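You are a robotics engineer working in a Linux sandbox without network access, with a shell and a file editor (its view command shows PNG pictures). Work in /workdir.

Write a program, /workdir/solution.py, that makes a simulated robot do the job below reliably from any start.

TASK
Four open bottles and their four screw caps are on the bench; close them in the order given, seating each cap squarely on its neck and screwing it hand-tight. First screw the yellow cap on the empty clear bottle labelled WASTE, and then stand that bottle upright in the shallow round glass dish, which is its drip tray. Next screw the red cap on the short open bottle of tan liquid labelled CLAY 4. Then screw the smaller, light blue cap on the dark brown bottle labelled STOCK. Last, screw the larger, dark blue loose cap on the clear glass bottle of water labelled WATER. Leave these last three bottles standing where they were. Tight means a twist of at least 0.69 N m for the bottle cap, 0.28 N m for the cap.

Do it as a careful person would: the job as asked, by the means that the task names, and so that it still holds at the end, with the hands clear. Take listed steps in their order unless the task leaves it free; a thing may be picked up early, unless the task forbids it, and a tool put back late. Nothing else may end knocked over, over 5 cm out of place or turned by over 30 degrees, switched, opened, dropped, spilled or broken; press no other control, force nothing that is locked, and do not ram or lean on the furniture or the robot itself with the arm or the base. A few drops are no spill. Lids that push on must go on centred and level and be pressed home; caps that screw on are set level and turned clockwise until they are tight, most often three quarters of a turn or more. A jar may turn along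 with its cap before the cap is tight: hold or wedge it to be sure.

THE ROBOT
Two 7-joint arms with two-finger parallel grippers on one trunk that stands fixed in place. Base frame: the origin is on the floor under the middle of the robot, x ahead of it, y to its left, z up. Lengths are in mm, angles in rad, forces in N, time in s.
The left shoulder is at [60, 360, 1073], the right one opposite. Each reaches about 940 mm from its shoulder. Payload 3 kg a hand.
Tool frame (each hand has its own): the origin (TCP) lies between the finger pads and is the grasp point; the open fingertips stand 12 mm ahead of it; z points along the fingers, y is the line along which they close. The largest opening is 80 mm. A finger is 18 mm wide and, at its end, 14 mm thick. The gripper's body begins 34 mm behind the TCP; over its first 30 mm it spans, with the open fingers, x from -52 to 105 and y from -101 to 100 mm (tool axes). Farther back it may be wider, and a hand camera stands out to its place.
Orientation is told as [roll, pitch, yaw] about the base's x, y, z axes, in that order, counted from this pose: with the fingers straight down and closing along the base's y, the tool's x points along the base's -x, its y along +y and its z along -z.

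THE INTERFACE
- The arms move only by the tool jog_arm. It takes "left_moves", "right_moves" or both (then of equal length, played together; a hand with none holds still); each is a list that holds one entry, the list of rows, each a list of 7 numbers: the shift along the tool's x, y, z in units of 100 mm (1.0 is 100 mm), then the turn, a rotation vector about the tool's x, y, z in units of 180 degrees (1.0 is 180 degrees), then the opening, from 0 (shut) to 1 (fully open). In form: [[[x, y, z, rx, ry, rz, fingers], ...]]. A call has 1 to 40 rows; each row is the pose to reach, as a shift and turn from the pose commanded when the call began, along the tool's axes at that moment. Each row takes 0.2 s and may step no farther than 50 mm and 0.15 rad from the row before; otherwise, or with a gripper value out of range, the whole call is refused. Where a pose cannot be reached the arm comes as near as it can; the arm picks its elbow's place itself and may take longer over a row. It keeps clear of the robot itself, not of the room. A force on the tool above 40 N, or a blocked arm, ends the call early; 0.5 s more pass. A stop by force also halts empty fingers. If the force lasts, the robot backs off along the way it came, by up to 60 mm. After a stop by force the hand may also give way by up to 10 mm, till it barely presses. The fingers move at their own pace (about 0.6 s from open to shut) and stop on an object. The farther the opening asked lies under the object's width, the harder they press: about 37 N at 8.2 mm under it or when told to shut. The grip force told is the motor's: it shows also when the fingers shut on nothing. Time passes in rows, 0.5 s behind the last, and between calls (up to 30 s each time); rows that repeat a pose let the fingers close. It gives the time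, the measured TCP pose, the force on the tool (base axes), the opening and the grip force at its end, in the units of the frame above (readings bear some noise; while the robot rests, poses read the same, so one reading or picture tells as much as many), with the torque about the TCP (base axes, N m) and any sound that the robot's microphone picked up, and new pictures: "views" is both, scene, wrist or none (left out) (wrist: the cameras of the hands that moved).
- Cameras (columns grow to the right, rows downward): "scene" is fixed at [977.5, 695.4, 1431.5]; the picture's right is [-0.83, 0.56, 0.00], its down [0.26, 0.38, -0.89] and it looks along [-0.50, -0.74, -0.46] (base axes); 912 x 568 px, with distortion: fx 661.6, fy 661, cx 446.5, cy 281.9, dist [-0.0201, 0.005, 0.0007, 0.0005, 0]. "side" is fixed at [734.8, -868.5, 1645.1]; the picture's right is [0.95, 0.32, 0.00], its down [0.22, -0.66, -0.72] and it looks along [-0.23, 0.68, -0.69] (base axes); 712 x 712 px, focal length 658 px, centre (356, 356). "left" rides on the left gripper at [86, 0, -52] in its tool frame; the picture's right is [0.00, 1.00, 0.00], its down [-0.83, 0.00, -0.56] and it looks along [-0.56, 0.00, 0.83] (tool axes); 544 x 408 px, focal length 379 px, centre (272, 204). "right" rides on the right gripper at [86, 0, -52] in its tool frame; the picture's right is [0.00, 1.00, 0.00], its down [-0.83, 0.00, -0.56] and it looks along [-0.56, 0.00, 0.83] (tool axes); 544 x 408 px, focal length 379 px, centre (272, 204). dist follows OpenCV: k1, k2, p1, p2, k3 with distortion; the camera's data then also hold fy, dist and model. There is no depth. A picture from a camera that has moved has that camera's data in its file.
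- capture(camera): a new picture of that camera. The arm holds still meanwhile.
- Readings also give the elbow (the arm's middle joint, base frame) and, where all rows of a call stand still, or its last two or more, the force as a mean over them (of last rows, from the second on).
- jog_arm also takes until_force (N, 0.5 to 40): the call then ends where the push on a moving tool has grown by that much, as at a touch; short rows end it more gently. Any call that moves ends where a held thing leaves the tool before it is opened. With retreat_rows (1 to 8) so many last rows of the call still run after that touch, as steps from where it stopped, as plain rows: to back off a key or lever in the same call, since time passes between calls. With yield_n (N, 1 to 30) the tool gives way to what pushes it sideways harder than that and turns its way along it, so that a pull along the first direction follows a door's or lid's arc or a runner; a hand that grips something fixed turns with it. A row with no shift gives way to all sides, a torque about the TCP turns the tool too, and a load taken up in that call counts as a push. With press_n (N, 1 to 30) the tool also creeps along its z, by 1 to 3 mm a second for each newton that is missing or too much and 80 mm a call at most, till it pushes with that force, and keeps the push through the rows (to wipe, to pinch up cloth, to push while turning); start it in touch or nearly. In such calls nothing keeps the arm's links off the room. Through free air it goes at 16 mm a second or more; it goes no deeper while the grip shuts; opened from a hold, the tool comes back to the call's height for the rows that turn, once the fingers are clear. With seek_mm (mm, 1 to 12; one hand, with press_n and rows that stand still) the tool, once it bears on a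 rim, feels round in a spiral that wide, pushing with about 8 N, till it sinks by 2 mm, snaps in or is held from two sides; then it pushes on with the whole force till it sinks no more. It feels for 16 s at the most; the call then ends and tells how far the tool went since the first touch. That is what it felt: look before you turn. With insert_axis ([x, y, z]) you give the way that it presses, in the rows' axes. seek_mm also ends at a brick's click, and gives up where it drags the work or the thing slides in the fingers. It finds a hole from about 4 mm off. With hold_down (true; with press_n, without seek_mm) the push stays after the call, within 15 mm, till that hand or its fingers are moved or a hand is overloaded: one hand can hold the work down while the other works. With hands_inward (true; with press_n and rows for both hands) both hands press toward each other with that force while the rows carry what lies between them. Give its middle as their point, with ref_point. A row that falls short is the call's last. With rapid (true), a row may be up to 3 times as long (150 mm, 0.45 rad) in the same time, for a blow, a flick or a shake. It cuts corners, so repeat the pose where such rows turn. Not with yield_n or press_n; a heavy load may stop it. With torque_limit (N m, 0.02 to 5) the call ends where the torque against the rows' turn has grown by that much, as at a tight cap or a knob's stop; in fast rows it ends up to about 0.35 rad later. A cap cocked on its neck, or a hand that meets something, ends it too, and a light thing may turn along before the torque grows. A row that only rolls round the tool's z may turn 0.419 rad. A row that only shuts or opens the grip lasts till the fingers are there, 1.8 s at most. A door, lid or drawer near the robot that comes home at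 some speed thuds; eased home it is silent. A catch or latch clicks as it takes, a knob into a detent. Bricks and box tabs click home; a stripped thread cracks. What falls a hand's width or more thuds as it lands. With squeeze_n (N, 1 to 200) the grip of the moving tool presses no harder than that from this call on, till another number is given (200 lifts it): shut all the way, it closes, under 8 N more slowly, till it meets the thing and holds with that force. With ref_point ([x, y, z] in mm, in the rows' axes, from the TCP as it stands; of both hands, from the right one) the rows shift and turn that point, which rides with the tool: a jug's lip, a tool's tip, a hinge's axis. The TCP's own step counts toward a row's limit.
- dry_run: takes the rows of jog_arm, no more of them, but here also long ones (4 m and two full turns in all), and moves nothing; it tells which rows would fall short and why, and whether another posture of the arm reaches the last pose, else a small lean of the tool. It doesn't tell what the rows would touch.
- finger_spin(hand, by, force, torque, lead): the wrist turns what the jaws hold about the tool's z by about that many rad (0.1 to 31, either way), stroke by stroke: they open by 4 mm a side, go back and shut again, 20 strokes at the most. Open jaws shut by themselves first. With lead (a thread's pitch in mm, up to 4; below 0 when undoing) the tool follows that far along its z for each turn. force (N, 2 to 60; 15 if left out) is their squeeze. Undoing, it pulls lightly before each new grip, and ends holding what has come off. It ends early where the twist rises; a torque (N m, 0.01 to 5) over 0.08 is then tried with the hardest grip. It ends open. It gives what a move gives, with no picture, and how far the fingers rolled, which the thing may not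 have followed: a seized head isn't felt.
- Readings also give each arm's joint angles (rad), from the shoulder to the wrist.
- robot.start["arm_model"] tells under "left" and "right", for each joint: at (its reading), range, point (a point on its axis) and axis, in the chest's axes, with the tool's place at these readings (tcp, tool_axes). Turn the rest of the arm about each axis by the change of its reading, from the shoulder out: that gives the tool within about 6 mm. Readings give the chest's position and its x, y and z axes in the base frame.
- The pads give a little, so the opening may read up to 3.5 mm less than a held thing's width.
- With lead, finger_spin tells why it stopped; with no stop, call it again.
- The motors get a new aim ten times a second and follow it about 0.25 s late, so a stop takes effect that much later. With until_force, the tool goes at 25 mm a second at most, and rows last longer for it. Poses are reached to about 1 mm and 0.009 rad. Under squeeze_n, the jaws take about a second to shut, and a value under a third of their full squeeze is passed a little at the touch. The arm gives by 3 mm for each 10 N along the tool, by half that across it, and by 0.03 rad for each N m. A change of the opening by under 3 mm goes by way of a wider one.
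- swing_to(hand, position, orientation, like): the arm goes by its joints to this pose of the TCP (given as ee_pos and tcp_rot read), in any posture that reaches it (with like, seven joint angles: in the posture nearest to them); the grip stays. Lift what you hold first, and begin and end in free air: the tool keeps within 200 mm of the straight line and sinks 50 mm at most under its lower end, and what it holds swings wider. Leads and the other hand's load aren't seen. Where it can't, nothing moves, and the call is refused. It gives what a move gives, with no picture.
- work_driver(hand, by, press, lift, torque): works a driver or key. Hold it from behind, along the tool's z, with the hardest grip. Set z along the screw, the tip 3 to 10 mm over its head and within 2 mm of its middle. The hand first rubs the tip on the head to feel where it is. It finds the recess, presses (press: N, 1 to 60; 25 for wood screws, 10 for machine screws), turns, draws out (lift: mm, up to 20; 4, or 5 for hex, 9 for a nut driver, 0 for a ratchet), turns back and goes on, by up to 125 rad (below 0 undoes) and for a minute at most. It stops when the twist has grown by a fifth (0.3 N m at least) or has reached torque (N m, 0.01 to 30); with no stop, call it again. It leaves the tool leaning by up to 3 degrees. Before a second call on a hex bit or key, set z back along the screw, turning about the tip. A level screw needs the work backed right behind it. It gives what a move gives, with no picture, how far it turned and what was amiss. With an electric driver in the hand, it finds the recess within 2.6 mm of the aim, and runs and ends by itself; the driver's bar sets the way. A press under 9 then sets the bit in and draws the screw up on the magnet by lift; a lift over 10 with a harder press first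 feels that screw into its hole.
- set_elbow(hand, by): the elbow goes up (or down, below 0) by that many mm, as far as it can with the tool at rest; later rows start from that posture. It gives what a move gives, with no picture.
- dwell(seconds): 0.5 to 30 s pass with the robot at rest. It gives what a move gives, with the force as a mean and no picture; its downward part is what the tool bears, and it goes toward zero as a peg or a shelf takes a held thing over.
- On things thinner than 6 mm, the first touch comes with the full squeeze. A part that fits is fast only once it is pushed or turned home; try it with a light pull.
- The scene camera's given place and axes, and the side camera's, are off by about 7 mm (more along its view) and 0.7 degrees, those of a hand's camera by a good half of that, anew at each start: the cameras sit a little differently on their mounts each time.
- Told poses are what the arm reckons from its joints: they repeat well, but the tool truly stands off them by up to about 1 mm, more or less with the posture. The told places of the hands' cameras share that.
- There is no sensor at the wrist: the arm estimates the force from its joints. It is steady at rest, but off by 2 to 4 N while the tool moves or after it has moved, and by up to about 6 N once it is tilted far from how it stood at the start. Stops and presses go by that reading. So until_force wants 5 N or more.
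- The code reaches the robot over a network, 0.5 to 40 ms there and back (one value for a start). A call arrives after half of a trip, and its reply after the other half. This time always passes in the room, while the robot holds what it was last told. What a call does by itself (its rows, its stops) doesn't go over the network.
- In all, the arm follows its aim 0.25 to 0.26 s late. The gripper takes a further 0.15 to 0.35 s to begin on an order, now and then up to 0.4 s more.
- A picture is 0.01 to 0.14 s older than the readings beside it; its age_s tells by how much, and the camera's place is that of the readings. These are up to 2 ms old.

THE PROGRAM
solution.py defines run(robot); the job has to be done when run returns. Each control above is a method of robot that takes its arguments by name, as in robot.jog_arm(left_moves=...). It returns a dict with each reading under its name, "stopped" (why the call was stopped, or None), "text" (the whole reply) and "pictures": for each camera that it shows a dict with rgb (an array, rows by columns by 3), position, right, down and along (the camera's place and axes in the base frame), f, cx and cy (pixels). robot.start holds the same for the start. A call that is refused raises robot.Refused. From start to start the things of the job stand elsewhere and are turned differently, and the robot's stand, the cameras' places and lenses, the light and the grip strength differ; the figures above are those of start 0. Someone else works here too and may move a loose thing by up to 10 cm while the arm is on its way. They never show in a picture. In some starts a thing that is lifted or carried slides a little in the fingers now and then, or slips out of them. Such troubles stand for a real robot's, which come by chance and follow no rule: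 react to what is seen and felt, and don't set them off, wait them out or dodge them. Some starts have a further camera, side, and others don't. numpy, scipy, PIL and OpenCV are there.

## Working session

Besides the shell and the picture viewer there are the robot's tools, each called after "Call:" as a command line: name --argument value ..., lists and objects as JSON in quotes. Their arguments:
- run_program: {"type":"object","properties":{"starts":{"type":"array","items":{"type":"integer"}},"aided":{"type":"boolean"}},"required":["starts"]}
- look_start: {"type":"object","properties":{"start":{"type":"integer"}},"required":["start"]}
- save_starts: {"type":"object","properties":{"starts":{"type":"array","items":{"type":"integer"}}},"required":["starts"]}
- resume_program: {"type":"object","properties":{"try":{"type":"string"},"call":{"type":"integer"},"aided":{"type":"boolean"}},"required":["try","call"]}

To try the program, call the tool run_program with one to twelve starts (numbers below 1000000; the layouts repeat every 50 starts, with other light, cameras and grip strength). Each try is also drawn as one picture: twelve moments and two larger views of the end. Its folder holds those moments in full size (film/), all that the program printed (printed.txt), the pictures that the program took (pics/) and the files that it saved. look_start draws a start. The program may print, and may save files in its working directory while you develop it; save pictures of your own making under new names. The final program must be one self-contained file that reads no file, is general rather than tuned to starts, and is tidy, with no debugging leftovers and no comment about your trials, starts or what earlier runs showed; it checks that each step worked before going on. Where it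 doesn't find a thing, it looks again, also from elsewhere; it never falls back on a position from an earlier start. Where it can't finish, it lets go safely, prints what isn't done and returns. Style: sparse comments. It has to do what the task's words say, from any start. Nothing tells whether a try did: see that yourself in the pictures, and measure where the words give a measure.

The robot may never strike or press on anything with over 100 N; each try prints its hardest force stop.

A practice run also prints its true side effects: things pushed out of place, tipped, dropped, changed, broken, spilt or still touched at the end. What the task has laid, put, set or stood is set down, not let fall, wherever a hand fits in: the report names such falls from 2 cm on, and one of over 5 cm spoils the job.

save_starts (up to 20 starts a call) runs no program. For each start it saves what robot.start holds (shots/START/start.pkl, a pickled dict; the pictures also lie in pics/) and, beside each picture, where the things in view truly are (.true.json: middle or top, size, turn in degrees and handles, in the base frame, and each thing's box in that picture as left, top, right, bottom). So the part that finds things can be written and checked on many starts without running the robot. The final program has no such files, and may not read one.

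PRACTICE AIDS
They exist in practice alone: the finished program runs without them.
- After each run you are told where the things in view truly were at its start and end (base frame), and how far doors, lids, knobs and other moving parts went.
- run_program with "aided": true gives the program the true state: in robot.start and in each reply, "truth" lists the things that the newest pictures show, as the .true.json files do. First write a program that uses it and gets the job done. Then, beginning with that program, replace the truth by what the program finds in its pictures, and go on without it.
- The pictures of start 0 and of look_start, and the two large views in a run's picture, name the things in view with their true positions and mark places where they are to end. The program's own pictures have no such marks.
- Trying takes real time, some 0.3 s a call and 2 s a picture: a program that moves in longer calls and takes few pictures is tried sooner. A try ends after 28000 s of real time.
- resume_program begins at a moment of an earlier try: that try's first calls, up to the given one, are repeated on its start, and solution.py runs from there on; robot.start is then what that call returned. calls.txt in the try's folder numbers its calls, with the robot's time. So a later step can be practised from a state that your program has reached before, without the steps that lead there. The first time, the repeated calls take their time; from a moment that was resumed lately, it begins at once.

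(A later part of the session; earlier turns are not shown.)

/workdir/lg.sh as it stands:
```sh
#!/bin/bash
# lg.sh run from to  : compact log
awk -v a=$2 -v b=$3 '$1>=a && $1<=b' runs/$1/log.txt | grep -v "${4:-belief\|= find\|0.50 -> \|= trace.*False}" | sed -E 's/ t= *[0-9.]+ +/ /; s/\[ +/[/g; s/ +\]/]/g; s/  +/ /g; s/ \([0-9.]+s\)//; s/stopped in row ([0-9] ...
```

```bash
cd /workdir && cat src/p0_head.py src/p1_vision.py
```

```text
"""Screws four caps on four bottles and stands the waste bottle in its dish."""
import heapq
import math
from collections import namedtuple

import cv2
import numpy as np
from scipy import ndimage
from scipy.optimize import least_squares
from scipy.spatial import cKDTree
from scipy.spatial.transform import Rotation as Rot

BENCH = 900.0
UP = np.array([0.0, 0.0, 1.0])
TOOL_DOWN = np.diag([-1.0, 1.0, -1.0])

# Things are bodies of revolution. A profile lists (radius, height); a single pair is a visible ring.
# A colour is a box of log(red / green), log(blue / green) and brightness, against the bench's grey.
# thread is the level at which a cap's rim meets a bottle's thread.
Kind = namedtuple('Kind', 'radius height colour body neck ring thread', defaults=(None, None, None))
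GLASS = [(33.5, 0.6), (35.0, 5.0), (34.9, 96.5), (32.6, 100.0), (29.3, 107.0)]
GLASS_NECK = [(21.6, 120.0), (20.6, 140.1)]
WIDE_CAP = [(28.5, 0.0), (27.0, 21.0), (25.4, 25.7)]
KINDS = {
    'yellow cap': Kind(28.5, 26, ((0.0, 0.3), (-4.0, -0.55), (0.2, 9)), WIDE_CAP),
    'red cap': Kind(28.5, 31, ((0.45, 4.0), (-0.08, 0.5), (0.15, 9)), [(28.4, 0.1), (27.0, 26.0), (25.3, 30.7)]),
    'light blue cap': Kind(23.5, 26, ((-0.45, -0.08), (0.25, 0.66), (0.25, 9)), [(23.7, 0.4), (23.6, 25.1)]),
    'dark blue cap': Kind(28.5, 26, ((-0.8, 0.0), (0.55, 4.0), (0.15, 9)), WIDE_CAP),
    'CLAY 4 bottle': Kind(32, 114, ((0.07, 0.28), (-0.42, -0.09), (0.4, 9)),
                          [(29.2, 3.8), (30.0, 5.3), (29.3, 68.6), (27.9, 73.9)],
                          [(21.8, 96.0), (20.6, 114.3)], [(18.7, 92.2)], 89.7),
    'STOCK bottle': Kind(35, 136, ((0.04, 1.0), (-0.15, 0.15), (0.0, 0.42)),
                         [(33.9, 2.5), (35.0, 4.9), (34.7, 85.6), (32.6, 93.0)],
                         [(18.3, 112.0), (18.3, 136.1)], None, 120.4),
    'WASTE bottle': Kind(35, 140, ((-0.2, -0.04), (-0.09, -0.012), (0.2, 1.3)), GLASS, GLASS_NECK, None, 121),
    'WATER bottle': Kind(35, 140, ((-0.2, -0.035), (-0.02, 0.05), (0.3, 1.6)), GLASS, GLASS_NECK, [(32.8, 77.1)], 121),
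    'dish': Kind(44, 14, None, None, None, [(43.4, 12.5)]),
}


def unit(v):
    return v / np.maximum(np.linalg.norm(v, axis=-1, keepdims=True), 1e-9)


def dot(a, b):
    return (a * b).sum(-1)


def wrap(a):
    return (a + math.pi) % (2 * math.pi) - math.pi


def heading(angle):
    return np.array([math.cos(angle), math.sin(angle)])


def above(xy, height):
    return np.array([xy[0], xy[1], BENCH + height])


def distance(a, b):
    return float(np.hypot(a[0] - b[0], a[1] - b[1]))


class Thing:
    def __init__(self, name, xy=None):
        self.name, self.kind, self.xy = name, KINDS[name], xy
        self.foot = 0.0
        self.cap, self.cap_level = None, 0.0
        self.astray = self.occupied = False

    @property
    def top(self):
        return self.foot + (self.cap_level + self.cap.kind.height if self.cap else self.kind.height)

    def profiles(self):
        kind = self.kind
        head = [(r, z + self.cap_level) for r, z in self.cap.kind.body] if self.cap else kind.neck
        ring = None if self.cap and kind.ring and kind.ring[0][1] > self.cap_level - 10 else kind.ring
        return [p for p in (kind.body, head, ring) if p]

    def cylinders(self):
        """The solid as (radius, top) pairs."""
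        if not self.kind.neck:
            return [(self.kind.radius, self.top)]
        head = self.cap.kind.radius if self.cap else self.kind.neck[0][0] + 1
        return [(self.kind.radius, self.foot + self.kind.height - 32), (head, self.top)]

    def at(self, xy):
        twin = Thing(self.name, np.array(xy, float))
        twin.foot, twin.cap, twin.cap_level = self.foot, self.cap, self.cap_level
        return twin


def contour(profile, foot, eye):
    """The closed curve on a convex profile that an eye above it sees as its outline."""
    r, z = np.array(profile).T
    phi = np.linspace(0, 2 * math.pi, 73)
    radial = np.stack([np.cos(phi), np.sin(phi), 0 * phi], 1)
    sight = eye - foot
    k = np.argmax((r - (radial @ sight)[:, None]) / np.maximum(sight[2] - z, 1.0), 1)
    return foot + radial * r[k, None] + np.outer(z[k], UP)


class View:
    """A hand camera's picture. mount, shared by the camera's views, corrects its told place."""

    def __init__(self, picture, mount, tcp, tool, opening):
        self.mount = mount
        self.told_place = np.array(picture['position'], float)
        self.told_axes = np.array([picture['right'], picture['down'], picture['along']], float)
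        self.f, self.centre = picture['f'], np.array([picture['cx'], picture['cy']]) - 0.5
        rgb = np.asarray(picture['rgb'], np.float32)
        self.size = np.array(rgb.shape[1::-1])
        self.blocked = np.zeros(rgb.shape[:2], np.uint8)
        for side in (1, -1):
            finger = [(x, side * (opening / 2 + y), z) for x in (-13, 14)
                      for y, z in ((-7, 18), (20, 18), (-7, -34), (36, -34))]
            self.fill(self.blocked, tcp + np.array(finger) @ tool.T)
        soft = cv2.GaussianBlur(rgb, (0, 0), 1.5) + 1
        pixels = soft[::3, ::3][self.blocked[::3, ::3] == 0]
        pixels = pixels[pixels.min(1) >= 0.75 * np.percentile(pixels.min(1), 88)]
        grey = np.median(pixels, 0)
        self.image = cv2.GaussianBlur(rgb, (0, 0), 0.8) / grey
        soft = soft / grey + 0.03
        self.tone = np.dstack([np.log(soft[..., 0] / soft[..., 1]), np.log(soft[..., 2] / soft[..., 1]), soft.max(2)])

    def pose(self, nudge=0.0):
        mount = self.mount + nudge
        return (self.told_place + mount[:3] @ self.told_axes,
                Rot.from_rotvec(mount[3:] / 500).as_matrix() @ self.told_axes)

    @property
    def eye(self):
        return self.told_place + self.mount[:3] @ self.told_axes

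    def project(self, points, nudge=0.0):
        place, axes = self.pose(nudge)
        d = (points - place) @ axes.T
        return self.centre + np.clip(self.f * d[..., :2] / np.maximum(d[..., 2:], 1.0), -9e3, 9e3)

    def fill(self, mask, points, value=1):
        cv2.fillConvexPoly(mask, cv2.convexHull(np.rint(self.project(points)).astype(np.int32)), value)

    def lookup(self, image, uv, outside):
        cell = np.rint(uv).astype(int)
        inside = ((cell >= 3) & (cell < self.size - 3)).all(-1)
        cell = cell * inside[..., None]
        return np.where(inside, image[cell[..., 1], cell[..., 0]], outside)

    def sample(self, image, points, mask):
        uv = self.project(points)
        return self.lookup(image, uv, 0)[self.lookup(mask, uv, 1) == 0]

    def coloured(self, colour, slack=0.0):
        low, high = np.float32(np.transpose(colour) + slack * np.outer([-1, 1], [1, 1, 0]))
        return ((self.tone >= low) & (self.tone <= high)).all(2)

    def bare(self, things):
        """The plain areas that reach in between the things: bare bench."""
        soft = np.log(cv2.GaussianBlur(self.image, (0, 0), 1.2) + 0.1)
        slope = np.hypot(cv2.Sobel(soft, -1, 1, 0), cv2.Sobel(soft, -1, 0, 1)).max(2) / 8
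        plain = (slope < 0.016) & self.coloured(((-0.1, 0.1), (-0.1, 0.1), (0.5, 9))) & (self.blocked == 0)
        count, labels = cv2.connectedComponents(cv2.erode(plain.astype(np.uint8), np.ones((5, 5), np.uint8)))
        between = np.zeros_like(self.blocked)
        feet = np.array([above(thing.xy, 0) for thing in things])
        feet = feet[(feet - self.eye) @ self.told_axes[2] > 60]
        if len(feet) > 2:
            self.fill(between, feet)
        overlap = np.bincount(labels[between > 0], minlength=count)
        return (overlap[labels] > 300) & (labels > 0)

    def faces(self, thing):
        return (above(thing.xy, thing.top) - self.eye) @ self.told_axes[2] > 45

    def contours(self, thing):
        return [contour(p, above(thing.xy, thing.foot), self.eye) for p in thing.profiles()]

    def hidden(self, things, behind):
        """Pixels covered by the fingers and by the things in front of `behind`."""
        mask = self.blocked.copy()
        for thing in filter(self.faces, things):
            nearer = distance(thing.xy, self.eye) < distance(behind.xy, self.eye) and thing.foot > behind.foot - 50
            if thing.name != behind.name and thing.kind.body and (nearer or thing.foot > behind.foot):
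                for curve in self.contours(thing):
                    self.fill(mask, curve)
        return cv2.dilate(mask, np.ones((7, 7), np.uint8))

    def outline(self, thing, hidden):
        """Visible points on a thing's edges, their normals in the picture, and their share of all."""
        if not self.faces(thing):
            return np.zeros((0, 3)), np.zeros((0, 2)), 0.0
        profiles, curves = thing.profiles(), self.contours(thing)
        points, normals, total = [], [], 0
        for i, curve in enumerate(curves):
            uv = self.project(curve)
            length = np.r_[0, np.cumsum(np.linalg.norm(np.diff(uv, axis=0), axis=1))]
            t = np.interp(np.arange(0, length[-1] - 1, max(3, length[-1] / 200)), length, np.arange(len(uv)))
            j = t.astype(int)
            p = curve[j] + (t - j)[:, None] * (curve[j + 1] - curve[j])
            own = np.zeros_like(hidden)
            for k, other in enumerate(curves):
                if k != i and len(profiles[k]) > 1 and (len(profiles[i]) > 1 or thing.cap and k == 1):
                    if not (thing.cap and i == 1):
                        self.fill(own, other)
            here = self.project(p)
            edge = self.lookup(cv2.dilate(own, np.ones((5, 5), np.uint8)), here, 0) == 0
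            seen = edge & (self.lookup(hidden, here, 1) == 0)
            total += edge.sum()
            points.append(p[seen])
            normals.append((unit(uv[j + 1] - uv[j])[:, ::-1] * [1, -1])[seen])
        points = np.concatenate(points)
        return points, np.concatenate(normals), len(points) / max(total, 1)

    def edges(self, thing, uv, normals, reach, contrast=0.045):
        """Offsets and strengths (0 to 1) of the edges that cross each normal; thin glass shows as dark lines."""
        steps = np.arange(-reach - 3, reach + 4)
        line = uv[:, None] + steps[:, None] * normals[:, None]
        along = (normals[:, ::-1] * [-1, 1])[:, None]
        strips = [cv2.remap(self.image, (line + k * along).astype(np.float32), None, cv2.INTER_LINEAR,
                            borderMode=cv2.BORDER_REPLICATE) for k in (-2, -1, 0, 1, 2)]
        mean = sum(strips) / 5
        if thing.kind.body:
            slope = np.linalg.norm(mean[:, 3:-1] - mean[:, 1:-3], axis=2)
        else:
            slope = (mean[:, 4:] + mean[:, :-4] - 2 * mean[:, 2:-2]).mean(2)
        askew = np.linalg.norm(strips[4] - strips[0], axis=2)[:, 3:-3] / 2
        left, mid, right = slope[:, :-2], slope[:, 1:-1], slope[:, 2:]
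        peak = (mid > left) & (mid >= right) & (askew < 0.5 * mid)
        shift = np.clip(0.5 * (left - right) / np.minimum(left - 2 * mid + right, -1e-6), -0.5, 0.5)
        return steps[3:-3] + shift, peak * np.clip((mid - 0.015) / contrast, 0, 1)

    def nearest_edges(self, thing, uv, normals, reach, **options):
        offset, strength = self.edges(thing, uv, normals, reach, **options)
        strength = strength / (1 + (3 * offset / reach) ** 2)
        best = np.arange(len(uv)), strength.argmax(1)
        return offset[best], strength[best]

    def evidence(self, thing, others, slack):
        """(share of the thing in view, how well its edges show, how well its colour shows)."""
        hidden = self.hidden(others, thing)
        points, normals, share = self.outline(thing, hidden)
        if len(points) < 12:
            return 0.0, 0.0, 0.0
        offset, strength = self.edges(thing, self.project(points), normals, 3)
        edge = (strength * np.exp(-0.5 * (offset / 1.5) ** 2)).max(1).mean()
        if not thing.kind.colour:
            return share, edge, 1.0
        core = np.zeros_like(hidden)
        self.fill(core, contour(thing.kind.body, above(thing.xy, thing.foot), self.eye))
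        match = self.coloured(thing.kind.colour, slack)
        if thing.cap:
            lid = np.zeros_like(hidden)
            self.fill(lid, self.contours(thing)[1])
            core, match = core | lid, np.where(lid, self.coloured(thing.cap.kind.colour), match)
        core = (core > 0) & (hidden == 0)
        return share, edge, (match & core).sum() / max(core.sum(), 1)


def belief(thing, views, others, slack=0.0):
    """(how much of the thing the views cover, 0 to 1 for how well it shows at its place)."""
    share, edge, colour = np.array([v.evidence(thing, others, slack) for v in views]).T
    weight = share ** 2 / max((share ** 2).sum(), 1e-9)
    return share.max(), float(weight @ (edge * np.minimum(colour / 0.4, 1)))


def snap(thing, views, others, span=18):
    """Moves a thing to the place nearby where most edges agree with its outline."""
    grid = np.mgrid[-span:span + 0.1:1.0, -span:span + 0.1:1.0].reshape(2, -1).T
    score = np.zeros(len(grid))
    for view in views:
        points, normals, _ = view.outline(thing, view.hidden(others, thing))
        if len(points) < 12:
            continue
        uv = view.project(points)
        gain = np.array([dot(view.project(points + e) - uv, normals) for e in np.eye(3)[:2]])
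        shifts = np.rint(grid @ gain).astype(int)
        reach = int(np.abs(shifts).max())
        strength = ndimage.gaussian_filter1d(view.edges(thing, uv, normals, reach)[1], 1.2, axis=1)
        score += strength[np.arange(len(uv)), shifts + reach].sum(1)
    if score.max() > 0:
        thing.xy = thing.xy + grid[score.argmax()]


def refine(things, views, others, reaches=(5, 3, 2, 2), mounts=()):
    """Fits the things' places, and the given camera mounts, to the edges in the views."""
    first = 2 * len(things)
    for reach in reaches:
        size = first + 6 * len(mounts)
        normal = np.diag(np.r_[np.full(first, 0.02), np.full(size - first, 0.4)])
        rhs = np.r_[np.zeros(first), -0.4 * np.ravel(mounts)]
        for view in views:
            slots = [first + 6 * k for k, m in enumerate(mounts) if m is view.mount]
            for i, thing in enumerate(things):
                points, normals, _ = view.outline(thing, view.hidden(others, thing))
                if len(points) < 12:
                    continue
                uv = view.project(points)
                offset, weight = view.nearest_edges(thing, uv, normals, reach)
                if (weight > 0).mean() < 0.35:
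                    continue
                moved = [view.project(points + e) for e in np.eye(3)[:2]]
                columns = [2 * i, 2 * i + 1]
                for slot in slots:
                    moved += [view.project(points, e) for e in np.eye(6)]
                    columns += range(slot, slot + 6)
                jacobian = np.array([dot(m - uv, normals) for m in moved])
                normal[np.ix_(columns, columns)] += (jacobian * weight) @ jacobian.T
                rhs[columns] += jacobian @ (weight * offset)
        step = np.linalg.solve(normal, rhs)
        for i, thing in enumerate(things):
            thing.xy = thing.xy + step[2 * i:2 * i + 2]
        for k, mount in enumerate(mounts):
            mount += step[first + 6 * k:first + 6 * k + 6]


def calibrate(things, views, mounts):
    """Seeks each thing in each view by itself, then fits places and mounts till these sightings agree."""
    def misfit(x):
        for part, values in zip([thing.xy for thing in things] + mounts, np.split(x, cuts)):
            part[:] = values
        misses = [(view.project(above(thing.xy, 0.7 * thing.top)) - uv) / 2 for view, thing, uv in sightings]
        return np.concatenate(misses + [mount / 6 for mount in mounts])

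    cuts = np.cumsum([2] * len(things) + [6] * len(mounts))[:-1]
    for span in (20, 7):
        sightings = []
        for view in views:
            for thing in things:
                twin = thing.at(thing.xy)
                snap(twin, [view], things, span)
                refine([twin], [view], things, (5,))
                covered, score = belief(twin, [view], things)
                if covered > 0.5 and score > 0.2:
                    sightings.append((view, thing, view.project(above(twin.xy, 0.7 * thing.top))))
        misfit(least_squares(misfit, np.concatenate([thing.xy for thing in things] + mounts), loss='soft_l1',
                             max_nfev=25).x)
    refine(things, views, things, (6, 4, 3, 2, 2), mounts)


def square_to(axis, hint):
    """Two unit vectors square to the axis, the first as near to the hint as may be."""
    first = unit(hint - (hint @ axis) * axis)
    return np.array([first, np.cross(axis, first)])


def cap_edges(kind, middle, axis, eye):
    """Points on the edges that an eye sees of a cap in any pose, and the edges' directions there."""
    sight = eye - middle
    plane = square_to(axis, sight)
    limb = math.acos(min(kind.radius / max(sight @ plane[0], 1), 1))
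    curves, corners = [], []
    for radius, z in np.array(kind.body)[[0, -1]] - [0, kind.height / 2]:
        span = math.pi if (sight @ axis - z) * z > 0 else limb
        phi = np.r_[np.linspace(-span, span, int(12 * span) + 2), -limb, limb]
        ring = middle + z * axis + radius * np.c_[np.cos(phi), np.sin(phi)] @ plane
        curves.append(ring[:-2])
        corners.append(ring[-2:])
    curves += [np.linspace(a, b, 8) for a, b in zip(*corners) if limb > 0.7]
    return np.concatenate([(c[1:] + c[:-1]) / 2 for c in curves]), np.concatenate([np.diff(c, axis=0) for c in curves])


def fit_cap(cap, middle, axis, views, masks, reaches=(9, 6, 4, 3, 2), free=(1, 1, 1, 1, 1)):
    """Fits a cap's x, y, z, yaw and lean to the edges outside the masks; gives (match from 0 to 1, middle, axis)."""
    for reach in reaches:
        rows, misses, weights = [], [], []
        turns = square_to(axis, UP + [1e-3, 0, 0]) / 30
        for view, mask in zip(views, masks):
            points, along = cap_edges(cap.kind, middle, axis, view.eye)
            uv = view.project(points)
            seen = view.lookup(mask, uv, 1) == 0
            normals = unit(view.project(points + along) - uv)[:, ::-1] * [1, -1]
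            offset, weight = view.nearest_edges(cap, uv, normals, reach, contrast=0.35)
            moves = [*np.eye(3), *(np.cross(turn, points - middle) for turn in turns)]
            rows.append(np.transpose([dot(view.project(points + move) - uv, normals) for move in moves])[seen])
            misses.append(offset[seen])
            weights.append(weight[seen])
        rows, misses, weights = map(np.concatenate, (rows, misses, weights))
        step = np.linalg.solve((rows.T * weights) @ rows + np.diag(np.where(free, 0.5, 1e9)), rows.T @ (weights * misses))
        middle, axis = middle + step[:3], unit(axis + np.cross(step[3:] @ turns, axis))
    return weights.sum() / max(len(weights), 30 * len(views)), middle, axis


class Grid:
    """Square cells over the ground that the arms can cover."""

    def __init__(self, cell):
        self.cell, self.corner = cell, np.array([-100.0, -1150.0])
        self.shape = (int(1250 / cell), int(2300 / cell))
        self.xy = self.corner + cell * np.moveaxis(np.indices(self.shape), 0, -1)

    def level(self, height):
        return np.dstack([self.xy, np.full(self.shape, BENCH + height)])

    def index(self, xy):
        cell = np.clip(np.rint((xy[..., :2] - self.corner) / self.cell).astype(int), 0, np.array(self.shape) - 1)
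        return cell[..., 0], cell[..., 1]


def candidates(thing, views, count):
    """Likely places of a thing, by its colour or, if it has none, by its ring."""
    grid = Grid(5.0 if thing.kind.colour else 2.5)
    votes, looks = np.zeros(grid.shape), np.zeros(grid.shape)
    for view in views:
        if thing.kind.colour:
            low, high = thing.kind.body[0][1], thing.kind.body[-1][1]
            low = min(thing.kind.ring[0][1], high) - 30 if thing.kind.ring else low
            layers = [(thing.kind.colour, np.linspace(low, high, 5)[1:4])]
            if thing.cap:
                layers = [(thing.cap.kind.colour, thing.cap_level + np.array([6, 13, 20]))]
            for colour, heights in layers:
                blur = 0.45 * thing.kind.radius * view.f / (view.eye[2] - BENCH + 60)
                match = cv2.GaussianBlur(view.coloured(colour).astype(np.float32), (0, 0), blur)
                for height in heights:
                    uv = view.project(grid.level(thing.foot + height))
                    seen = view.lookup(view.blocked, uv, 1) == 0
                    votes += seen * view.lookup(match, uv, 0)
                    looks += seen
        else:
            radius, height = thing.kind.ring[0]
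            grey = view.image.mean(2)
            line = np.abs(cv2.GaussianBlur(grey, (0, 0), 0.8) - cv2.GaussianBlur(grey, (0, 0), 2.5))
            line = cv2.GaussianBlur(np.minimum(line, 0.04) / 0.04, (0, 0), 1.0)
            uv = view.project(grid.level(height))
            seen = (view.lookup(view.blocked, uv, 1) == 0).astype(np.float32)
            line = seen * view.lookup(line, uv, 0).astype(np.float32)
            r = grid.cell * np.hypot(*np.mgrid[-26:27, -26:27])
            ring, beside = np.abs(r - radius) < 2, np.abs(np.abs(r - radius) - 11) < 3
            kernel = (ring / ring.sum() - beside / beside.sum()).astype(np.float32)
            votes += 3 * cv2.filter2D(line, -1, kernel)
            looks += 3 * cv2.filter2D(seen, -1, (ring / ring.sum()).astype(np.float32))
    score = votes / (looks + 2)
    peaks = (score == ndimage.maximum_filter(score, int(45 / grid.cell))) & (score > 0.04)
    return grid.xy[peaks][np.argsort(-score[peaks])[:count]]


def find(thing, views, others, allowed=lambda xy: True):
    """The best supported (place, belief) of a thing in the views; other things' places are taken."""
    best = (None, 0.0)
    places = [xy for xy in candidates(thing, views, 30) if allowed(xy)]
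    for xy in places[:4]:
        twin = thing.at(xy)
        snap(twin, views, others)
        refine([twin], views, others, (4, 2))
        covered, score = belief(twin, views, others)
        taken = any(o.name != thing.name and o.kind.body and distance(o.xy, twin.xy) < 35 for o in others)
        if covered > 0.5 and not taken and score > best[1]:
            best = (twin.xy, score)
    return best


def resting_poses(kind, xy, level):
    """Ways in which a cap may lie, as (middle, axis, what is free, likelihood)."""
    ways = [(0.0, 1, (1, 1, 0, 0, 0), 1.0), (math.pi, 1, (1, 1, 0, 0, 0), 1.0), (math.pi / 2, 12, (1, 1, 1, 1, 0), 0.9),
            (0.6, 6, (1, 1, 1, 1, 1), 0.65), (math.pi - 0.6, 6, (1, 1, 1, 1, 1), 0.65)]
    for lean, count, free, likelihood in ways:
        middle = above(xy, level + kind.radius * math.sin(lean) + kind.height / 2 * abs(math.cos(lean)))
        for angle in np.arange(count) * 2 * math.pi / count:
            yield middle, np.r_[math.sin(lean) * heading(angle), math.cos(lean)], free, likelihood


def is_hollow(cap, middle, upward, views, masks):
    """Whether a cap's upper end is the open one: a top is brighter than the cap's side, an inner wall is not."""
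    ratio, angles = 1.0, np.linspace(-0.9, 0.9, 15)
    for view, mask in zip(views, masks):
        arc = cap.kind.radius * np.c_[np.cos(angles), np.sin(angles)] @ square_to(upward, view.eye - middle)
        face, side = (view.sample(view.tone[..., 2], middle + points, mask)
                      for points in (cap.kind.height / 2 * upward - 0.62 * arc, arc))
        if min(len(face), len(side)) > 3:
            ratio *= np.median(face) / np.median(side) / 1.05
    return ratio < 1


def find_fallen(cap, places, views, others):
    """The best supported (match, middle, axis) of a cap that lies anyhow near one of the places."""
    best = (0.0, None, None)
    colours = [view.coloured(cap.kind.colour) for view in views]
    for xy, level in places:
        twin = cap.at(xy)
        twin.foot = level
        masks = [view.hidden(others, twin) for view in views]
        for middle, axis, free, likelihood in resting_poses(cap.kind, xy, level):
            match, middle, axis = fit_cap(cap, middle, axis, views, masks, (14, 10, 7, 5, 3, 2), free)
            inner = middle + 0.6 * (cap_edges(cap.kind, middle, axis, views[-1].eye)[0] - middle)
            shown = np.concatenate([v.sample(colour, inner, mask) for v, colour, mask in zip(views, colours, masks)])
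            match *= likelihood * min(shown.sum() / (0.5 * len(shown) + 1), 1)
            if match > best[0]:
                if abs(axis[2]) > 0.75:
                    upward = axis * np.sign(axis[2])
                    axis = -upward if is_hollow(cap, middle, upward, views, masks) else upward
                best = (match, middle, axis)
    return best


class Bench:
    """Where the bench's top is, and how high other gear may stand on it."""
    LEVELS = np.arange(0, 141, 10.0)

    def __init__(self):
        self.grid = Grid(10.0)
        self.voxels = np.array([self.grid.level(height) for height in self.LEVELS], np.float32)
        self.empty, self.seen, self.cluttered = (np.zeros(self.voxels.shape[:3], bool) for _ in range(3))
        self.top = self.height = None

    def learn(self, views, things):
        """Space is empty where bare bench shows behind it."""
        masks = [view.bare(things) for view in views]
        if self.top is None:
            self.top = self.behind_edge(np.any([view.lookup(bare, view.project(self.voxels[0]), False)
                                                for view, bare in zip(views, masks)], 0))
        for view, bare in zip(views, masks):
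            known = np.zeros_like(view.blocked)
            for thing in filter(view.faces, things):
                halo = [(thing.kind.radius + 18, 0), (thing.kind.radius + 6, thing.top - thing.foot)]
                view.fill(known, contour(halo, above(thing.xy, thing.foot), view.eye))
            sorts = np.select([view.blocked > 0, bare, known > 0], [0, 1, 2], 3).astype(np.uint8)
            sort = view.lookup(sorts, view.project(self.voxels), 0)
            self.seen |= sort > 0
            self.empty |= sort == 1
            self.cluttered |= sort == 3
        for thing in things:
            if thing.foot < 5:
                self.empty[:, np.linalg.norm(self.grid.xy - thing.xy, axis=2) < thing.kind.radius + 28] = True
        self.height = self.heights()

    def behind_edge(self, bare):
        hull = cv2.convexHull(self.grid.xy[bare].astype(np.float32))
        corners = cv2.approxPolyDP(hull, 12, True)[:, 0]
        sides = np.roll(corners, -1, 0) - corners
        inward = unit(sides[:, ::-1] * [-1, 1])
        inward *= np.sign(dot(corners.mean(0) - corners, inward))[:, None]
        front = np.argmax(np.linalg.norm(sides, axis=1) * dot(unit(corners + sides / 2), inward))
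        return (self.grid.xy - corners[front]) @ inward[front] > -5

    def heights(self):
        solid = self.top & ~self.empty & (self.cluttered | ~self.seen)
        footprint = ndimage.binary_opening(solid[0], np.ones((3, 3)))
        solid &= ndimage.distance_transform_edt(~footprint) < 9
        height = (solid * (self.LEVELS + 5)[:, None, None]).max(0)
        return np.where(ndimage.binary_erosion(footprint & solid[-1], iterations=4), 215.0, height)
```

```bash
cd /workdir && cat src/p4_arm.py; ls runs | tail -14; cat dev/lv.py dev/turn.py
```

```text
CRUISE = 235.0
LOOKOUT = 390.0
PITCH = 4.0
SPRING = 0.3


class Trouble(Exception):
    """A step did not go as it should."""


def euler_angles(tool):
    R = tool @ TOOL_DOWN
    if abs(R[2, 0]) > 0.99999:
        return [0.0, -math.copysign(math.pi / 2, R[2, 0]), math.atan2(-R[0, 1], R[1, 1])]
    return Rot.from_matrix(R).as_euler('xyz').tolist()


class Arm:
    """Moves one arm. readings is shared by both arms; aim is the pose last commanded."""

    def __init__(self, robot, name, readings):
        self.robot, self.name, self.readings = robot, name, readings
        self.side = 1 if name == 'left' else -1
        self.chain = Chain(robot.start['arm_model'][name], robot.start)
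        self.mount = np.zeros(6)
        self.aim = self.tcp, self.tool
        self.opening = OPEN
        self.load = self.load_offset = self.load_axis = self.load_width = None

    def read(self, key):
        return np.array(self.readings[f'{self.name}_{key}'], float)

    @property
    def tcp(self):
        return self.read('ee_pos')

    @property
    def tool(self):
        return Rot.from_euler('xyz', self.read('tcp_rot')).as_matrix() @ TOOL_DOWN

    @property
    def width(self):
        return float(self.read('gripper_width'))

    def twist(self, xy):
        """The torque on the hand about the upright axis through xy."""
        return float(self.read('moment')[2] + np.cross(self.tcp - above(xy, 0), self.read('ft_force'))[2] / 1000)

    def bearing(self, xy):
        return math.atan2(xy[1] - self.chain.shoulder[1], xy[0] - self.chain.shoulder[0])

    def range_to(self, xy):
        return distance(xy, self.chain.shoulder)

    def polar(self, bearing, reach):
        return self.chain.shoulder[:2] + reach * heading(bearing)

    def yaw_offsets(self):
        """The yaws, counted from the bearing, that the wrist allows."""
        return np.sort(self.side * YAW_STEP * np.arange(-20, 11))

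    def reaches(self, tcp, tool, extra=0.0):
        line = tcp - 207 * tool[:, 2] - self.chain.shoulder
        along = line @ tool[:, 2]
        wrist = math.hypot(along, np.linalg.norm(line - along * tool[:, 2]) - 88)
        return WRIST_REACH[0] < wrist < WRIST_REACH[1] + extra

    def natural(self, tcp, tool):
        q, _ = self.chain.postures(tcp, tool, 240)
        return q[np.argmin(q[:, 2] ** 2 + 0.3 * q[:, 4] ** 2 + 0.1 * q[:, 0] ** 2)] if len(q) else None

    def at_ease(self, tcp, tool):
        q = self.natural(tcp, tool)
        return q is not None and abs(q[2]) < 0.8 and np.minimum(q - self.chain.lo, self.chain.hi - q).min() > 0.25

    def jog(self, poses, **options):
        origin, axes = self.aim
        rows = [np.r_[(p - origin) @ axes / 100, Rot.from_matrix(axes.T @ R).as_rotvec() / math.pi,
                      self.opening / OPEN].tolist() for p, R in poses]
        reply = self.robot.jog_arm(**{f'{self.name}_moves': [rows]}, **options)
        self.readings.update(reply)
        self.aim = (self.tcp, self.tool) if reply['stopped'] else poses[-1]
        if self.load:
            self.track_load('left the tool' in (reply['stopped'] or ''))
        return reply

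    def track_load(self, gone=False):
        thing, foot = self.load, self.tcp + self.tool @ self.load_offset
        thing.xy, thing.foot = foot[:2], foot[2] - BENCH
        if gone or self.width < self.load_width - 7:
            self.load, thing.foot, thing.astray = None, 0.0, not thing.kind.neck
            raise Trouble(f'the {thing.name} slipped out of the fingers')

    def attach(self, thing, axis=UP):
        self.load, self.load_axis, self.load_width = thing, axis @ self.tool, self.width
        self.load_offset = (above(thing.xy, thing.foot) - self.tcp) @ self.tool

    def level_tilt(self):
        """The hand's tilt at which its load is upright."""
        return math.atan2(self.load_axis[0], -self.load_axis[2])

    def follow(self, way, step=45.0, turn=0.145, rest=0, **options):
        """Goes through the poses in straight lines; tells whether it was stopped."""
        places, tools = (np.array(part) for part in zip(self.aim, *way))
        spins = Rot.from_matrix(tools[:-1].transpose(0, 2, 1) @ tools[1:]).as_rotvec()
        shifts = np.diff(places, axis=0)
        rows = np.maximum(np.linalg.norm(shifts, axis=1) / step, np.linalg.norm(spins, axis=1) / turn)
        clock = np.r_[0, np.cumsum(rows + 1e-6)]
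        poses = []
        for t in np.interp(np.linspace(0, clock[-1], max(1, math.ceil(clock[-1] - 0.02)) + 1)[1:], clock,
                           np.arange(len(clock))):
            k = min(int(t), len(way) - 1)
            poses.append((places[k] + (t - k) * shifts[k], tools[k] @ Rot.from_rotvec((t - k) * spins[k]).as_matrix()))
        poses += poses[-1:] * rest
        while poses:
            turned = [Rot.from_matrix(self.aim[1].T @ R).magnitude() > 2.9 for _, R in poses[:40]]
            count = (turned + [True]).index(True)
            if self.jog(poses[:count], **options)['stopped']:
                return True
            poses = poses[count:]
        return False

    def go(self, way, **options):
        """A move through free air, which has to arrive."""
        stopped = self.follow(way, **options)
        askew = Rot.from_matrix(self.tool.T @ self.aim[1]).magnitude()
        if stopped or np.linalg.norm(self.tcp - self.aim[0]) > 12 or askew > 0.1:
            self.aim = self.tcp, self.tool
            raise Trouble(f'the {self.name} hand did not get through')
        if np.linalg.norm(self.tcp - self.aim[0]) > 1.8 or askew > 0.015:
            self.aim = self.tcp, self.tool
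            self.follow(way[-1:], **options)

    def shifted(self, shift):
        return [(self.aim[0] + shift, self.aim[1])]

    def touch_down(self, depth, force=6.0):
        """Lowers the hand gently; tells whether it met something."""
        return self.follow(self.shifted(-depth * UP), step=2.0, until_force=force)

    def land(self, level):
        """Lowers the load till it stands; tells whether it does so at this level."""
        level += self.load.kind.radius * np.linalg.norm((self.tool @ self.load_axis)[:2])
        if self.load.foot > level + 22:
            self.follow(self.shifted((level + 18 - self.load.foot) * UP), until_force=8)
        for leeway in (2.5, 5.5):
            touched = self.touch_down(self.load.foot - level + 9)
            if not touched or self.load.foot < level + leeway:
                return touched
        return False

    def within_reach(self, bearing, reach, height, offset, tilt):
        tool = from_above(bearing + offset, tilt)
        while reach > 500 and not self.reaches(above(self.polar(bearing, reach), height), tool, 9):
            reach -= 1
        return above(self.polar(bearing, reach), height), tool

    def station(self):
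        """The aim as bearing, reach, height, yaw from the bearing, and tilt."""
        p, R = self.aim
        bearing, wrist = self.bearing(p), self.side * self.read('joint angles')[6]
        offset = wrist + wrap(math.atan2(-R[0, 1], R[1, 1]) - bearing - wrist)
        return np.array([bearing, self.range_to(p), p[2] - BENCH, offset, math.asin(R[2, 0])])

    def sweep(self, first, last):
        count = math.ceil(max(np.linalg.norm((last - first)[:3] * [first[1], 1, 1]) / 33,
                              math.hypot(last[0] + last[3] - first[0] - first[3], last[4] - first[4]) / 0.13, 0.1))
        return [self.within_reach(*station) for station in np.linspace(first, last, count + 1)[1:]]

    def climb(self, height, xy=None, **options):
        """Goes straight up or down, as far as the arm's reach allows that."""
        first = self.station()
        if xy is not None:
            first[3] += first[0] - self.bearing(xy)
            first[:2] = self.bearing(xy), self.range_to(xy)
        self.go([self.within_reach(*first)] + self.sweep(first, np.r_[first[:2], height, first[3:]]), **options)

    def travel(self, xy, height, yaw, tilt):
        """Goes up, over all that stands on the bench, and down to a pose above it."""
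        first = self.station()
        last = np.array([self.bearing(xy), self.range_to(xy), height, yaw - self.bearing(xy), tilt])
        if np.abs((last - first) * [500, 1, 1, 100, 100]).max() < 2:
            return
        stations = [first] + [np.r_[end[:2], CRUISE, end[3:]] for end in (first, last) if end[2] < CRUISE] + [last]
        self.go([pose for pair in zip(stations, stations[1:]) for pose in self.sweep(*pair)])

    def swing(self, pose, posture=None, tries=3):
        posture = self.natural(*pose) if posture is None else posture
        try:
            self.readings.update(self.robot.swing_to(hand=self.name, position=pose[0].tolist(),
                                                     orientation=euler_angles(pose[1]), like=posture.tolist()))
        except self.robot.Refused:
            if tries == 1:
                raise
            return self.swing(pose, posture, tries - 1)
        self.aim = self.tcp, self.tool
        if self.load:
            self.track_load()
        if np.linalg.norm(self.tcp - pose[0]) > 12:
            raise Trouble(f'the {self.name} arm did not swing round')

    def unwind(self):
        """The elbow creeps sideways as the hand goes to and fro; this brings it upright again."""
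        if abs(self.read('joint angles')[2]) > 0.45:
            self.swing(self.aim)

    def escape(self, xy, height, yaw, tilt):
        """Gets out of a posture in which rows fall short: up by single rows, then by the joints."""
        for _ in range(10):
            self.aim = self.tcp, self.tool
            if self.tcp[2] < BENCH + CRUISE + 40:
                inward = -25 * heading(self.bearing(self.tcp)) * (self.tcp[2] > BENCH + 185)
                self.follow(self.shifted(np.r_[inward, 35.0]))
        self.swing((above(xy, height), from_above(yaw, tilt)))

    def screw(self, xy, angle, turn=0.14, pitch=PITCH, **options):
        """Turns clockwise about the upright axis through xy, sinking with the thread."""
        origin, axes = self.aim
        lever, way = self.tcp - above(xy, 0), []
        for a in np.linspace(0, angle, math.ceil(abs(angle) / turn) + 1)[1:]:
            spin = Rot.from_rotvec(-a * UP).as_matrix()
            way.append((origin + spin @ lever - lever - pitch * a / (2 * math.pi) * UP, spin @ axes))
        return self.follow(way, turn=turn, **options)

    def open(self, opening=OPEN):
        self.load, self.opening = None, opening
        if self.width < opening - 3:
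            self.jog([self.aim])

    def shut(self, width, squeeze=200.0):
        """Shuts the fingers on something that should be this wide."""
        self.opening = 0.0
        self.jog([self.aim], squeeze_n=squeeze)
        if abs(self.width - width) > 5:
            self.jog([self.aim] * 5)
        if abs(self.width - width) > 5:
            raise Trouble(f'the {self.name} fingers shut to {self.width:.0f} mm, not {width:.0f} mm')

    def look(self):
        picture = self.jog([self.aim] * 2, views='wrist')['pictures'][self.name]
        return View(picture, self.mount, self.tcp, self.tool, self.width)
017_start29
017_start8
018_start128
018_start64
018_start65
018_start66
018_start67
018_start68
018_start69
018_start70
018_start71
018_start72
018_start73
018_start77
import pickle,time,sys,glob
sys.path.insert(0,'.'); import mont
exec(''.join(open(f).read() for f in sorted(glob.glob('src/p[0-9]_*.py'))))
np.set_printoptions(precision=2,suppress=True,linewidth=200)
def load(run,only=None):
    D=pickle.load(open(f'runs/{run}/views.pkl','rb'));V={}
    for d in D['views']:
        if only and d['n'] not in only: continue
        bgr=cv2.imread(f"runs/{run}/view{d['n']:03d}.png")
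        v=View(dict(d['pic'],rgb=bgr[...,::-1]),d['mount'],d['tcp'],d['tool'],d['width']);v.d=d;v.bgr=bgr;v.T={}
        for n,xy,foot,cap,lev in d['things']:
            t=Thing(n,xy);t.foot=foot;t.cap=cap and Thing(cap);t.cap_level=lev;v.T[n]=t
        V[d['n']]=v
    return V,D
def overlay(v,things=None,k=2):
    im=cv2.resize(v.bgr,None,fx=k,fy=k,interpolation=cv2.INTER_CUBIC);al=list(v.T.values())
    cv2.drawContours(im,[c*k for c in cv2.findContours(v.blocked,0,1)[0]],-1,(255,0,255))
    for t in things or al:
        p,_,_=v.outline(t,v.hidden(al,t))
        for u in v.project(p): cv2.circle(im,tuple(int(x) for x in np.rint((u+.5)*k-.5)),1,(0,255,0),-1)
    cv2.putText(im,str(v.d['n']),(5,20),0,.7,(0,0,255),2)
    return im
def drawmap(D,things):
    h,top=D['height'],D['top']
    im=cv2.applyColorMap(np.clip(h*1.18,0,255).astype(np.uint8),cv2.COLORMAP_JET);im[h==0]=200;im[~top]=60
    im=cv2.resize(im,None,fx=4,fy=4,interpolation=cv2.INTER_NEAREST)
    for t in things:
        c=(t.xy-[-100,-1150])/10*4+2;cv2.circle(im,(int(c[1]),int(c[0])),int(t.kind.radius*.4),(0,0,0),1)
    return im[80:,100:-60]
if __name__=='__main__':
    ims=[]
    for a in sys.argv[2:]:
        run,ns=a.split(':');V,D=load(run,[int(n) for n in ns.split(',') if n!='m'])
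        ims+=[overlay(v) for v in V.values()]
        if 'm' in ns: ims.append(drawmap(D,list(V.values())[-1].T.values()))
    c=int(sys.argv[1]);mont.mont(ims,'v/m.png',c,min(1088,1500//c))
import pickle,sys,glob,numpy as np
# true turn of each cap against its bottle, and the bottle's shift and turn
B={'yellow cap':'waste bottle','red cap':'sample bottle','light blue cap':'lab bottle','dark blue cap':'water bottle'}
for r in sorted(glob.glob(f'runs/{sys.argv[1]}_*')):
    L=pickle.load(open(r+'/views.pkl','rb'))['views'];o=r[9:]
    for c,b in B.items():
        ks=[i for i,d in enumerate(L) if d['load']==c]
        if not ks: continue
        d=L[ks[-1]];near=lambda d,name,p,R:[t for t in d['truth'] if t['name'] in name and np.linalg.norm(np.array(t['centre'])[:2]-p[:2])<R]
        try: c0=near(d,('cap','bottle cap'),d['tcp'],20)[0];b0=near(d,(b,),d['tcp'],40)[0]
        except IndexError: continue
        for d in L[::-1]:
            bb=near(d,(b,),np.array(b0['centre']),900 if 'waste' in b else 120);cc=bb and near(d,('cap','bottle cap'),np.array(bb[0]['centre']),10)
            if cc: o+=f" | {c[0]} {(c0['yaw']-b0['yaw']-cc[0]['yaw']+bb[0]['yaw']-200)%360+200:.0f} z{cc[0]['foot_top_z'][0]-bb[0]['foot_top_z'][0]:.0f} t{cc[0]['tilt']}";break
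    print(o)
print(cc)
```

```bash
cd /workdir && W=220 ./lg.sh 018_start67 140 175; cat runs/018_start67/printed.txt
```

```text
140 r 1 p=[406.2 -615.3 1290.4] r=[-0.3 0. -36.2] F=[0.1 0. -0.5] M=[-0.12 -0.06 -0.11] w=72.6 g=0.0 q3=-0.4
141 l 10 p=[629.1 279.5 1084.4] r=[0.1 0.2 32.1] F=[-0.4 0.1 -0.1] M=[0.09 -0.01 0.22] w=80.1 g=0.1 q3=0.3
142 l 2 view p=[629. 279.8 1084.7] r=[0.1 0.2 32.1] F=[-0.5 -0.3 -0.1] M=[-0.01 0.02 0.12] w=80.1 g=0.1 q3=0.3
142 = confirm red cap@[630.38 279.57]^0.0 view142 -> True red cap@[630.8 280.35]^0.0
142 >> grip left red cap@[630.8 280.35]^0.0 [630.8 280.35 924.]
143 l 4 uf9 p=[629.4 281.3 924.3] r=[0.1 0.2 32.] F=[-0.3 -1.5 0.] M=[0.14 0.03 0.05] w=72.0 g=0.0 q3=0.3
144 l 1 {'squeeze_n': 200.0} p=[629.4 281.3 923.9] r=[0.1 0.2 32.1] F=[0.1 -1.1 -0.4] M=[0.11 0.11 0.05] w=55.8 g=45.3 q3=0.3
144 >> seat Stroke(left tilt 0 40..-220) red cap@[629.98 281.66]^0.0 CLAY 4 bottle@[606.83 157.56]^0.0
144 >> hover left CLAY 4 bottle@[606.83 157.56]^0.0 0.69 0.00
145 l 11 p=[605. 157.7 1084.7] r=[0.1 -0.1 39.5] F=[0.1 -1.1 -1.1] M=[0.09 -0.01 -0.02] w=55.8 g=45.1 q3=0.4
146 l 1 p=[607.5 157.3 1084.8] r=[0.1 -0.1 39.5] F=[-0.1 -0.1 -0.5] M=[-0.11 0.16 0.01] w=55.8 g=45.8 q3=0.4
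147 l 2 view p=[607.5 157.3 1084.8] r=[0.1 -0.1 39.5] F=[0.2 -0.1 -0.4] M=[-0.16 0.23 0.12] w=55.8 g=44.8 q3=0.4
147 TRUE bottle cap (607.0, 158.0, 1076.0) -82.0 0 [1061.0, 1092.0]
147 = confirm CLAY 4 bottle@[606.83 157.56]^0.0 view147 -> True CLAY 4 bottle@[607.45 158.44]^0.0
147 = gauge_cap left view147 -> True 
148 l 1 uf9 p=[606.4 157.8 1051.4] r=[0.1 -0.1 39.5] F=[-0.6 -0.4 1.] M=[0.08 -0.04 0.14] w=55.8 g=44.5 q3=0.4
149 l 3 uf6 p=[606.8 157.9 1042.5] r=[0.1 -0.2 39.5] F=[-1. -0.3 0.] M=[0.1 -0.02 0.01] w=55.8 g=44.5 q3=0.3
150 l 1 p=[606.6 157.9 1042.4] r=[0.1 -0.1 39.5] F=[-0.7 -0.4 0.2] M=[0.01 0.07 0.06] w=55.8 g=45.1 q3=0.3
151 l 20 uf6.0 p=[607. 157.5 1013.6] r=[0.1 -0.1 39.5] F=[-0.7 -0.6 1.3] M=[0.07 0.09 0.] w=55.8 g=44.5 q3=0.3 ['TOUCH 17]
151 >> start_thread Stroke(left tilt 0 40..-220) red cap@[607.73 158.44]^89.9 CLAY 4 bottle@[607.45 158.44]^0.0
152 l 1 p=[606.9 157.5 1013.6] r=[0.1 0. 39.9] F=[-1. -1.2 1.8] M=[0.06 0. 0.12] w=71.7 g=0.1 q3=0.3
152 >> grip left red cap@[607.73 158.44]^89.9 [607.73 158.44 1013.85]
153 l 1 uf9 p=[607.6 158. 1013.6] r=[0.1 0. 39.9] F=[-1.3 -2. 0.5] M=[0.15 -0.09 0.] w=71.7 g=0.1 q3=0.3
154 l 1 {'squeeze_n': 200.0} p=[607.6 158.1 1013.5] r=[0.1 0. 39.9] F=[-1.6 -2.1 0.6] M=[0.17 -0.15 0.04] w=55.8 g=44.9 q3=0.3
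155 l 3 p=[607.6 158.1 1013.5] r=[0.1 0. 39.9] F=[-3.3 -0.9 8.5] M=[0.21 0.04 0.04] w=55.8 g=45.0 q3=0.3
156 l 15 p=[607.7 159. 1012.4] r=[0. 0. -80.2] F=[-1.7 1.9 8.6] M=[-0.06 -0.11 0.09] w=55.8 g=45.6 q3=0.5
157 l 1 p=[608. 159.1 1012.5] r=[-0.1 -0.1 -80.3] F=[-0.4 0.6 0.8] M=[-0.01 -0.2 -0.02] w=55.8 g=45.1 q3=0.5
157 >> try_thread left red cap@[607.97 158.73]^88.9 CLAY 4 bottle@[607.73 158.44]^0.0
158 l 3 p=[607.3 159.5 1026.2] r=[-0.4 -0.2 -80.3] F=[-0.1 0.3 -3.5] M=[-0.01 -0.04 -0.01] w=55.8 g=44.8 q3=0.5
159 l 2 view p=[607.2 159.5 1026.2] r=[-0.4 -0.2 -80.3] F=[-0.2 0.6 -3.6] M=[-0.02 -0.01 0.07] w=55.8 g=44.8 q3=0.5
159 TRUE sample bottle (606.0, 160.0, 971.0) 160.0 1 [913.0, 1028.0]
159 TRUE bottle cap (607.0, 160.0, 1018.0) 158.0 1 [1002.0, 1034.0]
159 = best_level CLAY 4 bottle@[607.73 158.44]^0.0 (0.00, 14.00) view159 -> (CLAY 4 bottle@[607.72 158.75]^0.0, 0.46) 
160 l 11 uf6.0 p=[607.7 159.1 1012.5] r=[-0.4 -0.1 -80.3] F=[-0.6 -1. -0.9] M=[0.03 0.02 0.08] w=55.8 g=44.5 q3=0.5 ['TOUCH 9]
160 >> let_go left
161 l 1 p=[607.7 159.1 1012.7] r=[-0.4 -0.2 -80.3] F=[-0.9 -1.1 1.8] M=[0.1 -0.01 0.09] w=71.7 g=0.0 q3=0.5
162 l 3 p=[606.7 158.9 1085.4] r=[0.1 0. -80.3] F=[0.6 -0.6 0.2] M=[0. 0.12 0.03] w=71.7 g=0.1 q3=0.5
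162 !! TROUBLE try_thread Trouble('the red cap has not caught the thread')
162 >> recover 
162 >> let_go left
163 l 14 p=[446.2 544.3 1289.2] r=[-0.5 -0.5 25.6] F=[1.2 -0.7 -1.6] M=[0.09 0.1 -0.03] w=71.7 g=0.0 q3=0.1
164 l 1 p=[448.6 543.9 1290.2] r=[0.3 0.3 25.1] F=[0.5 -0.8 -0.5] M=[0.03 0.17 -0.05] w=71.7 g=0.0 q3=0.1
164 >> let_go right
164 >> put_on red cap@[607.55 158.71]^88.9 CLAY 4 bottle@[607.73 158.44]^0.0
164 >> review [607.73 158.44] [607.55 158.71]
164 >> overlook [689.59 37.18] 0
165 l 11 p=[568. 98. 1288.] r=[0.1 7.3 -27.3] F=[-1.5 -0.3 0.1] M=[0.06 -0.06 0.13] w=71.7 g=0.1 q3=0.6
166 l 1 p=[570.2 98.3 1289.2] r=[-0.4 6.9 -27.3] F=[-0.9 -1.5 -0.1] M=[0.13 -0.08 0.03] w=71.7 g=0.1 q3=0.6
167 l 2 view p=[570.4 98.6 1289.3] r=[-0.4 6.9 -27.3] F=[-0.6 -1.5 -0.1] M=[0.02 -0.03 0.03] w=71.7 g=0.0 q3=0.6
167 TRUE sample bottle (606.0, 160.0, 957.0) 160.0 0 [900.0, 1014.0]
167 TRUE bottle cap (606.0, 160.0, 1004.0) 158.0 0 [989.0, 1020.0]
167 >> overlook [607.73 158.44] 0
168 l 4 p=[482.5 205.5 1288.9] r=[-0.3 6.6 -20.3] F=[0.2 -0.7 0.6] M=[0.09 0.02 0.15] w=71.7 g=0.1 q3=0.5
169 l 2 view p=[482. 205.2 1289.9] r=[-0.1 6.7 -20.3] F=[0.2 0.6 -0.5] M=[-0.18 0.04 0.01] w=71.7 g=0.0 q3=0.5
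169 >> overlook [607.73 158.44] 0
170 l 2 view p=[482.1 205.2 1289.8] r=[-0.1 6.7 -20.3] F=[0.1 0.6 -0.3] M=[-0.15 0.04 0.09] w=71.7 g=0.0 q3=0.5
170 >> overlook [607.73 158.44] 1
171 l 10 p=[638.8 262.8 1239.5] r=[-0.4 6.7 -95.7] F=[0.4 -0.7 0.6] M=[0.04 0.02 0.06] w=71.7 g=0.0 q3=0.5
172 l 2 view p=[638.8 262.8 1239.1] r=[-0.3 6.8 -95.4] F=[-0.2 -0.8 0.] M=[0.06 0.17 0.1] w=71.7 g=0.0 q3=0.5
172 >> overlook [607.73 158.44] 2
173 l 19 p=[563.5 59.5 1240.2] r=[0.1 6.9 55.2] F=[0.4 0.6 0.3] M=[-0.1 0.16 0.12] w=71.7 g=0.0 q3=0.4
174 l 2 view p=[563.7 59.6 1240.] r=[0.1 6.9 55.] F=[-0.2 -0.1 0.7] M=[-0.09 0.01 0.2] w=71.7 g=0.2 q3=0.4
174 >> overlook [607.73 158.44] 3
175 l 20 p=[586.9 127.9 1239.6] r=[-0.3 21.2 -110.2] F=[-0.8 -0.8 0.7] M=[0.04 -0.04 -0.05] w=71.7 g=0.0 q3=0.6
!! 162 try_thread the red cap has not caught the thread
!! 192 review the CLAY 4 bottle is nowhere to be seen
!! 226 review the CLAY 4 bottle is nowhere to be seen
!! 261 review the CLAY 4 bottle is nowhere to be seen
!! 292 review the CLAY 4 bottle is nowhere to be seen
!! 324 review the CLAY 4 bottle is nowhere to be seen
Stopped: the CLAY 4 bottle is nowhere to be seen.
Not done: put the red cap on the CLAY 4 bottle; tighten the red cap; leave the CLAY 4 bottle where it was; put the light blue cap on the STOCK bottle; tighten the light blue cap; leave the STOCK bottle where it was; put the dark blue cap on the WATER bottle; tighten the dark blue cap; leave the WATER bottle where it was; check the place of the WASTE bottle; check the place of the CLAY 4 bottle; check the place of the STOCK bottle
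real 954 s, cpu 18 s, calls 327, views 84
```

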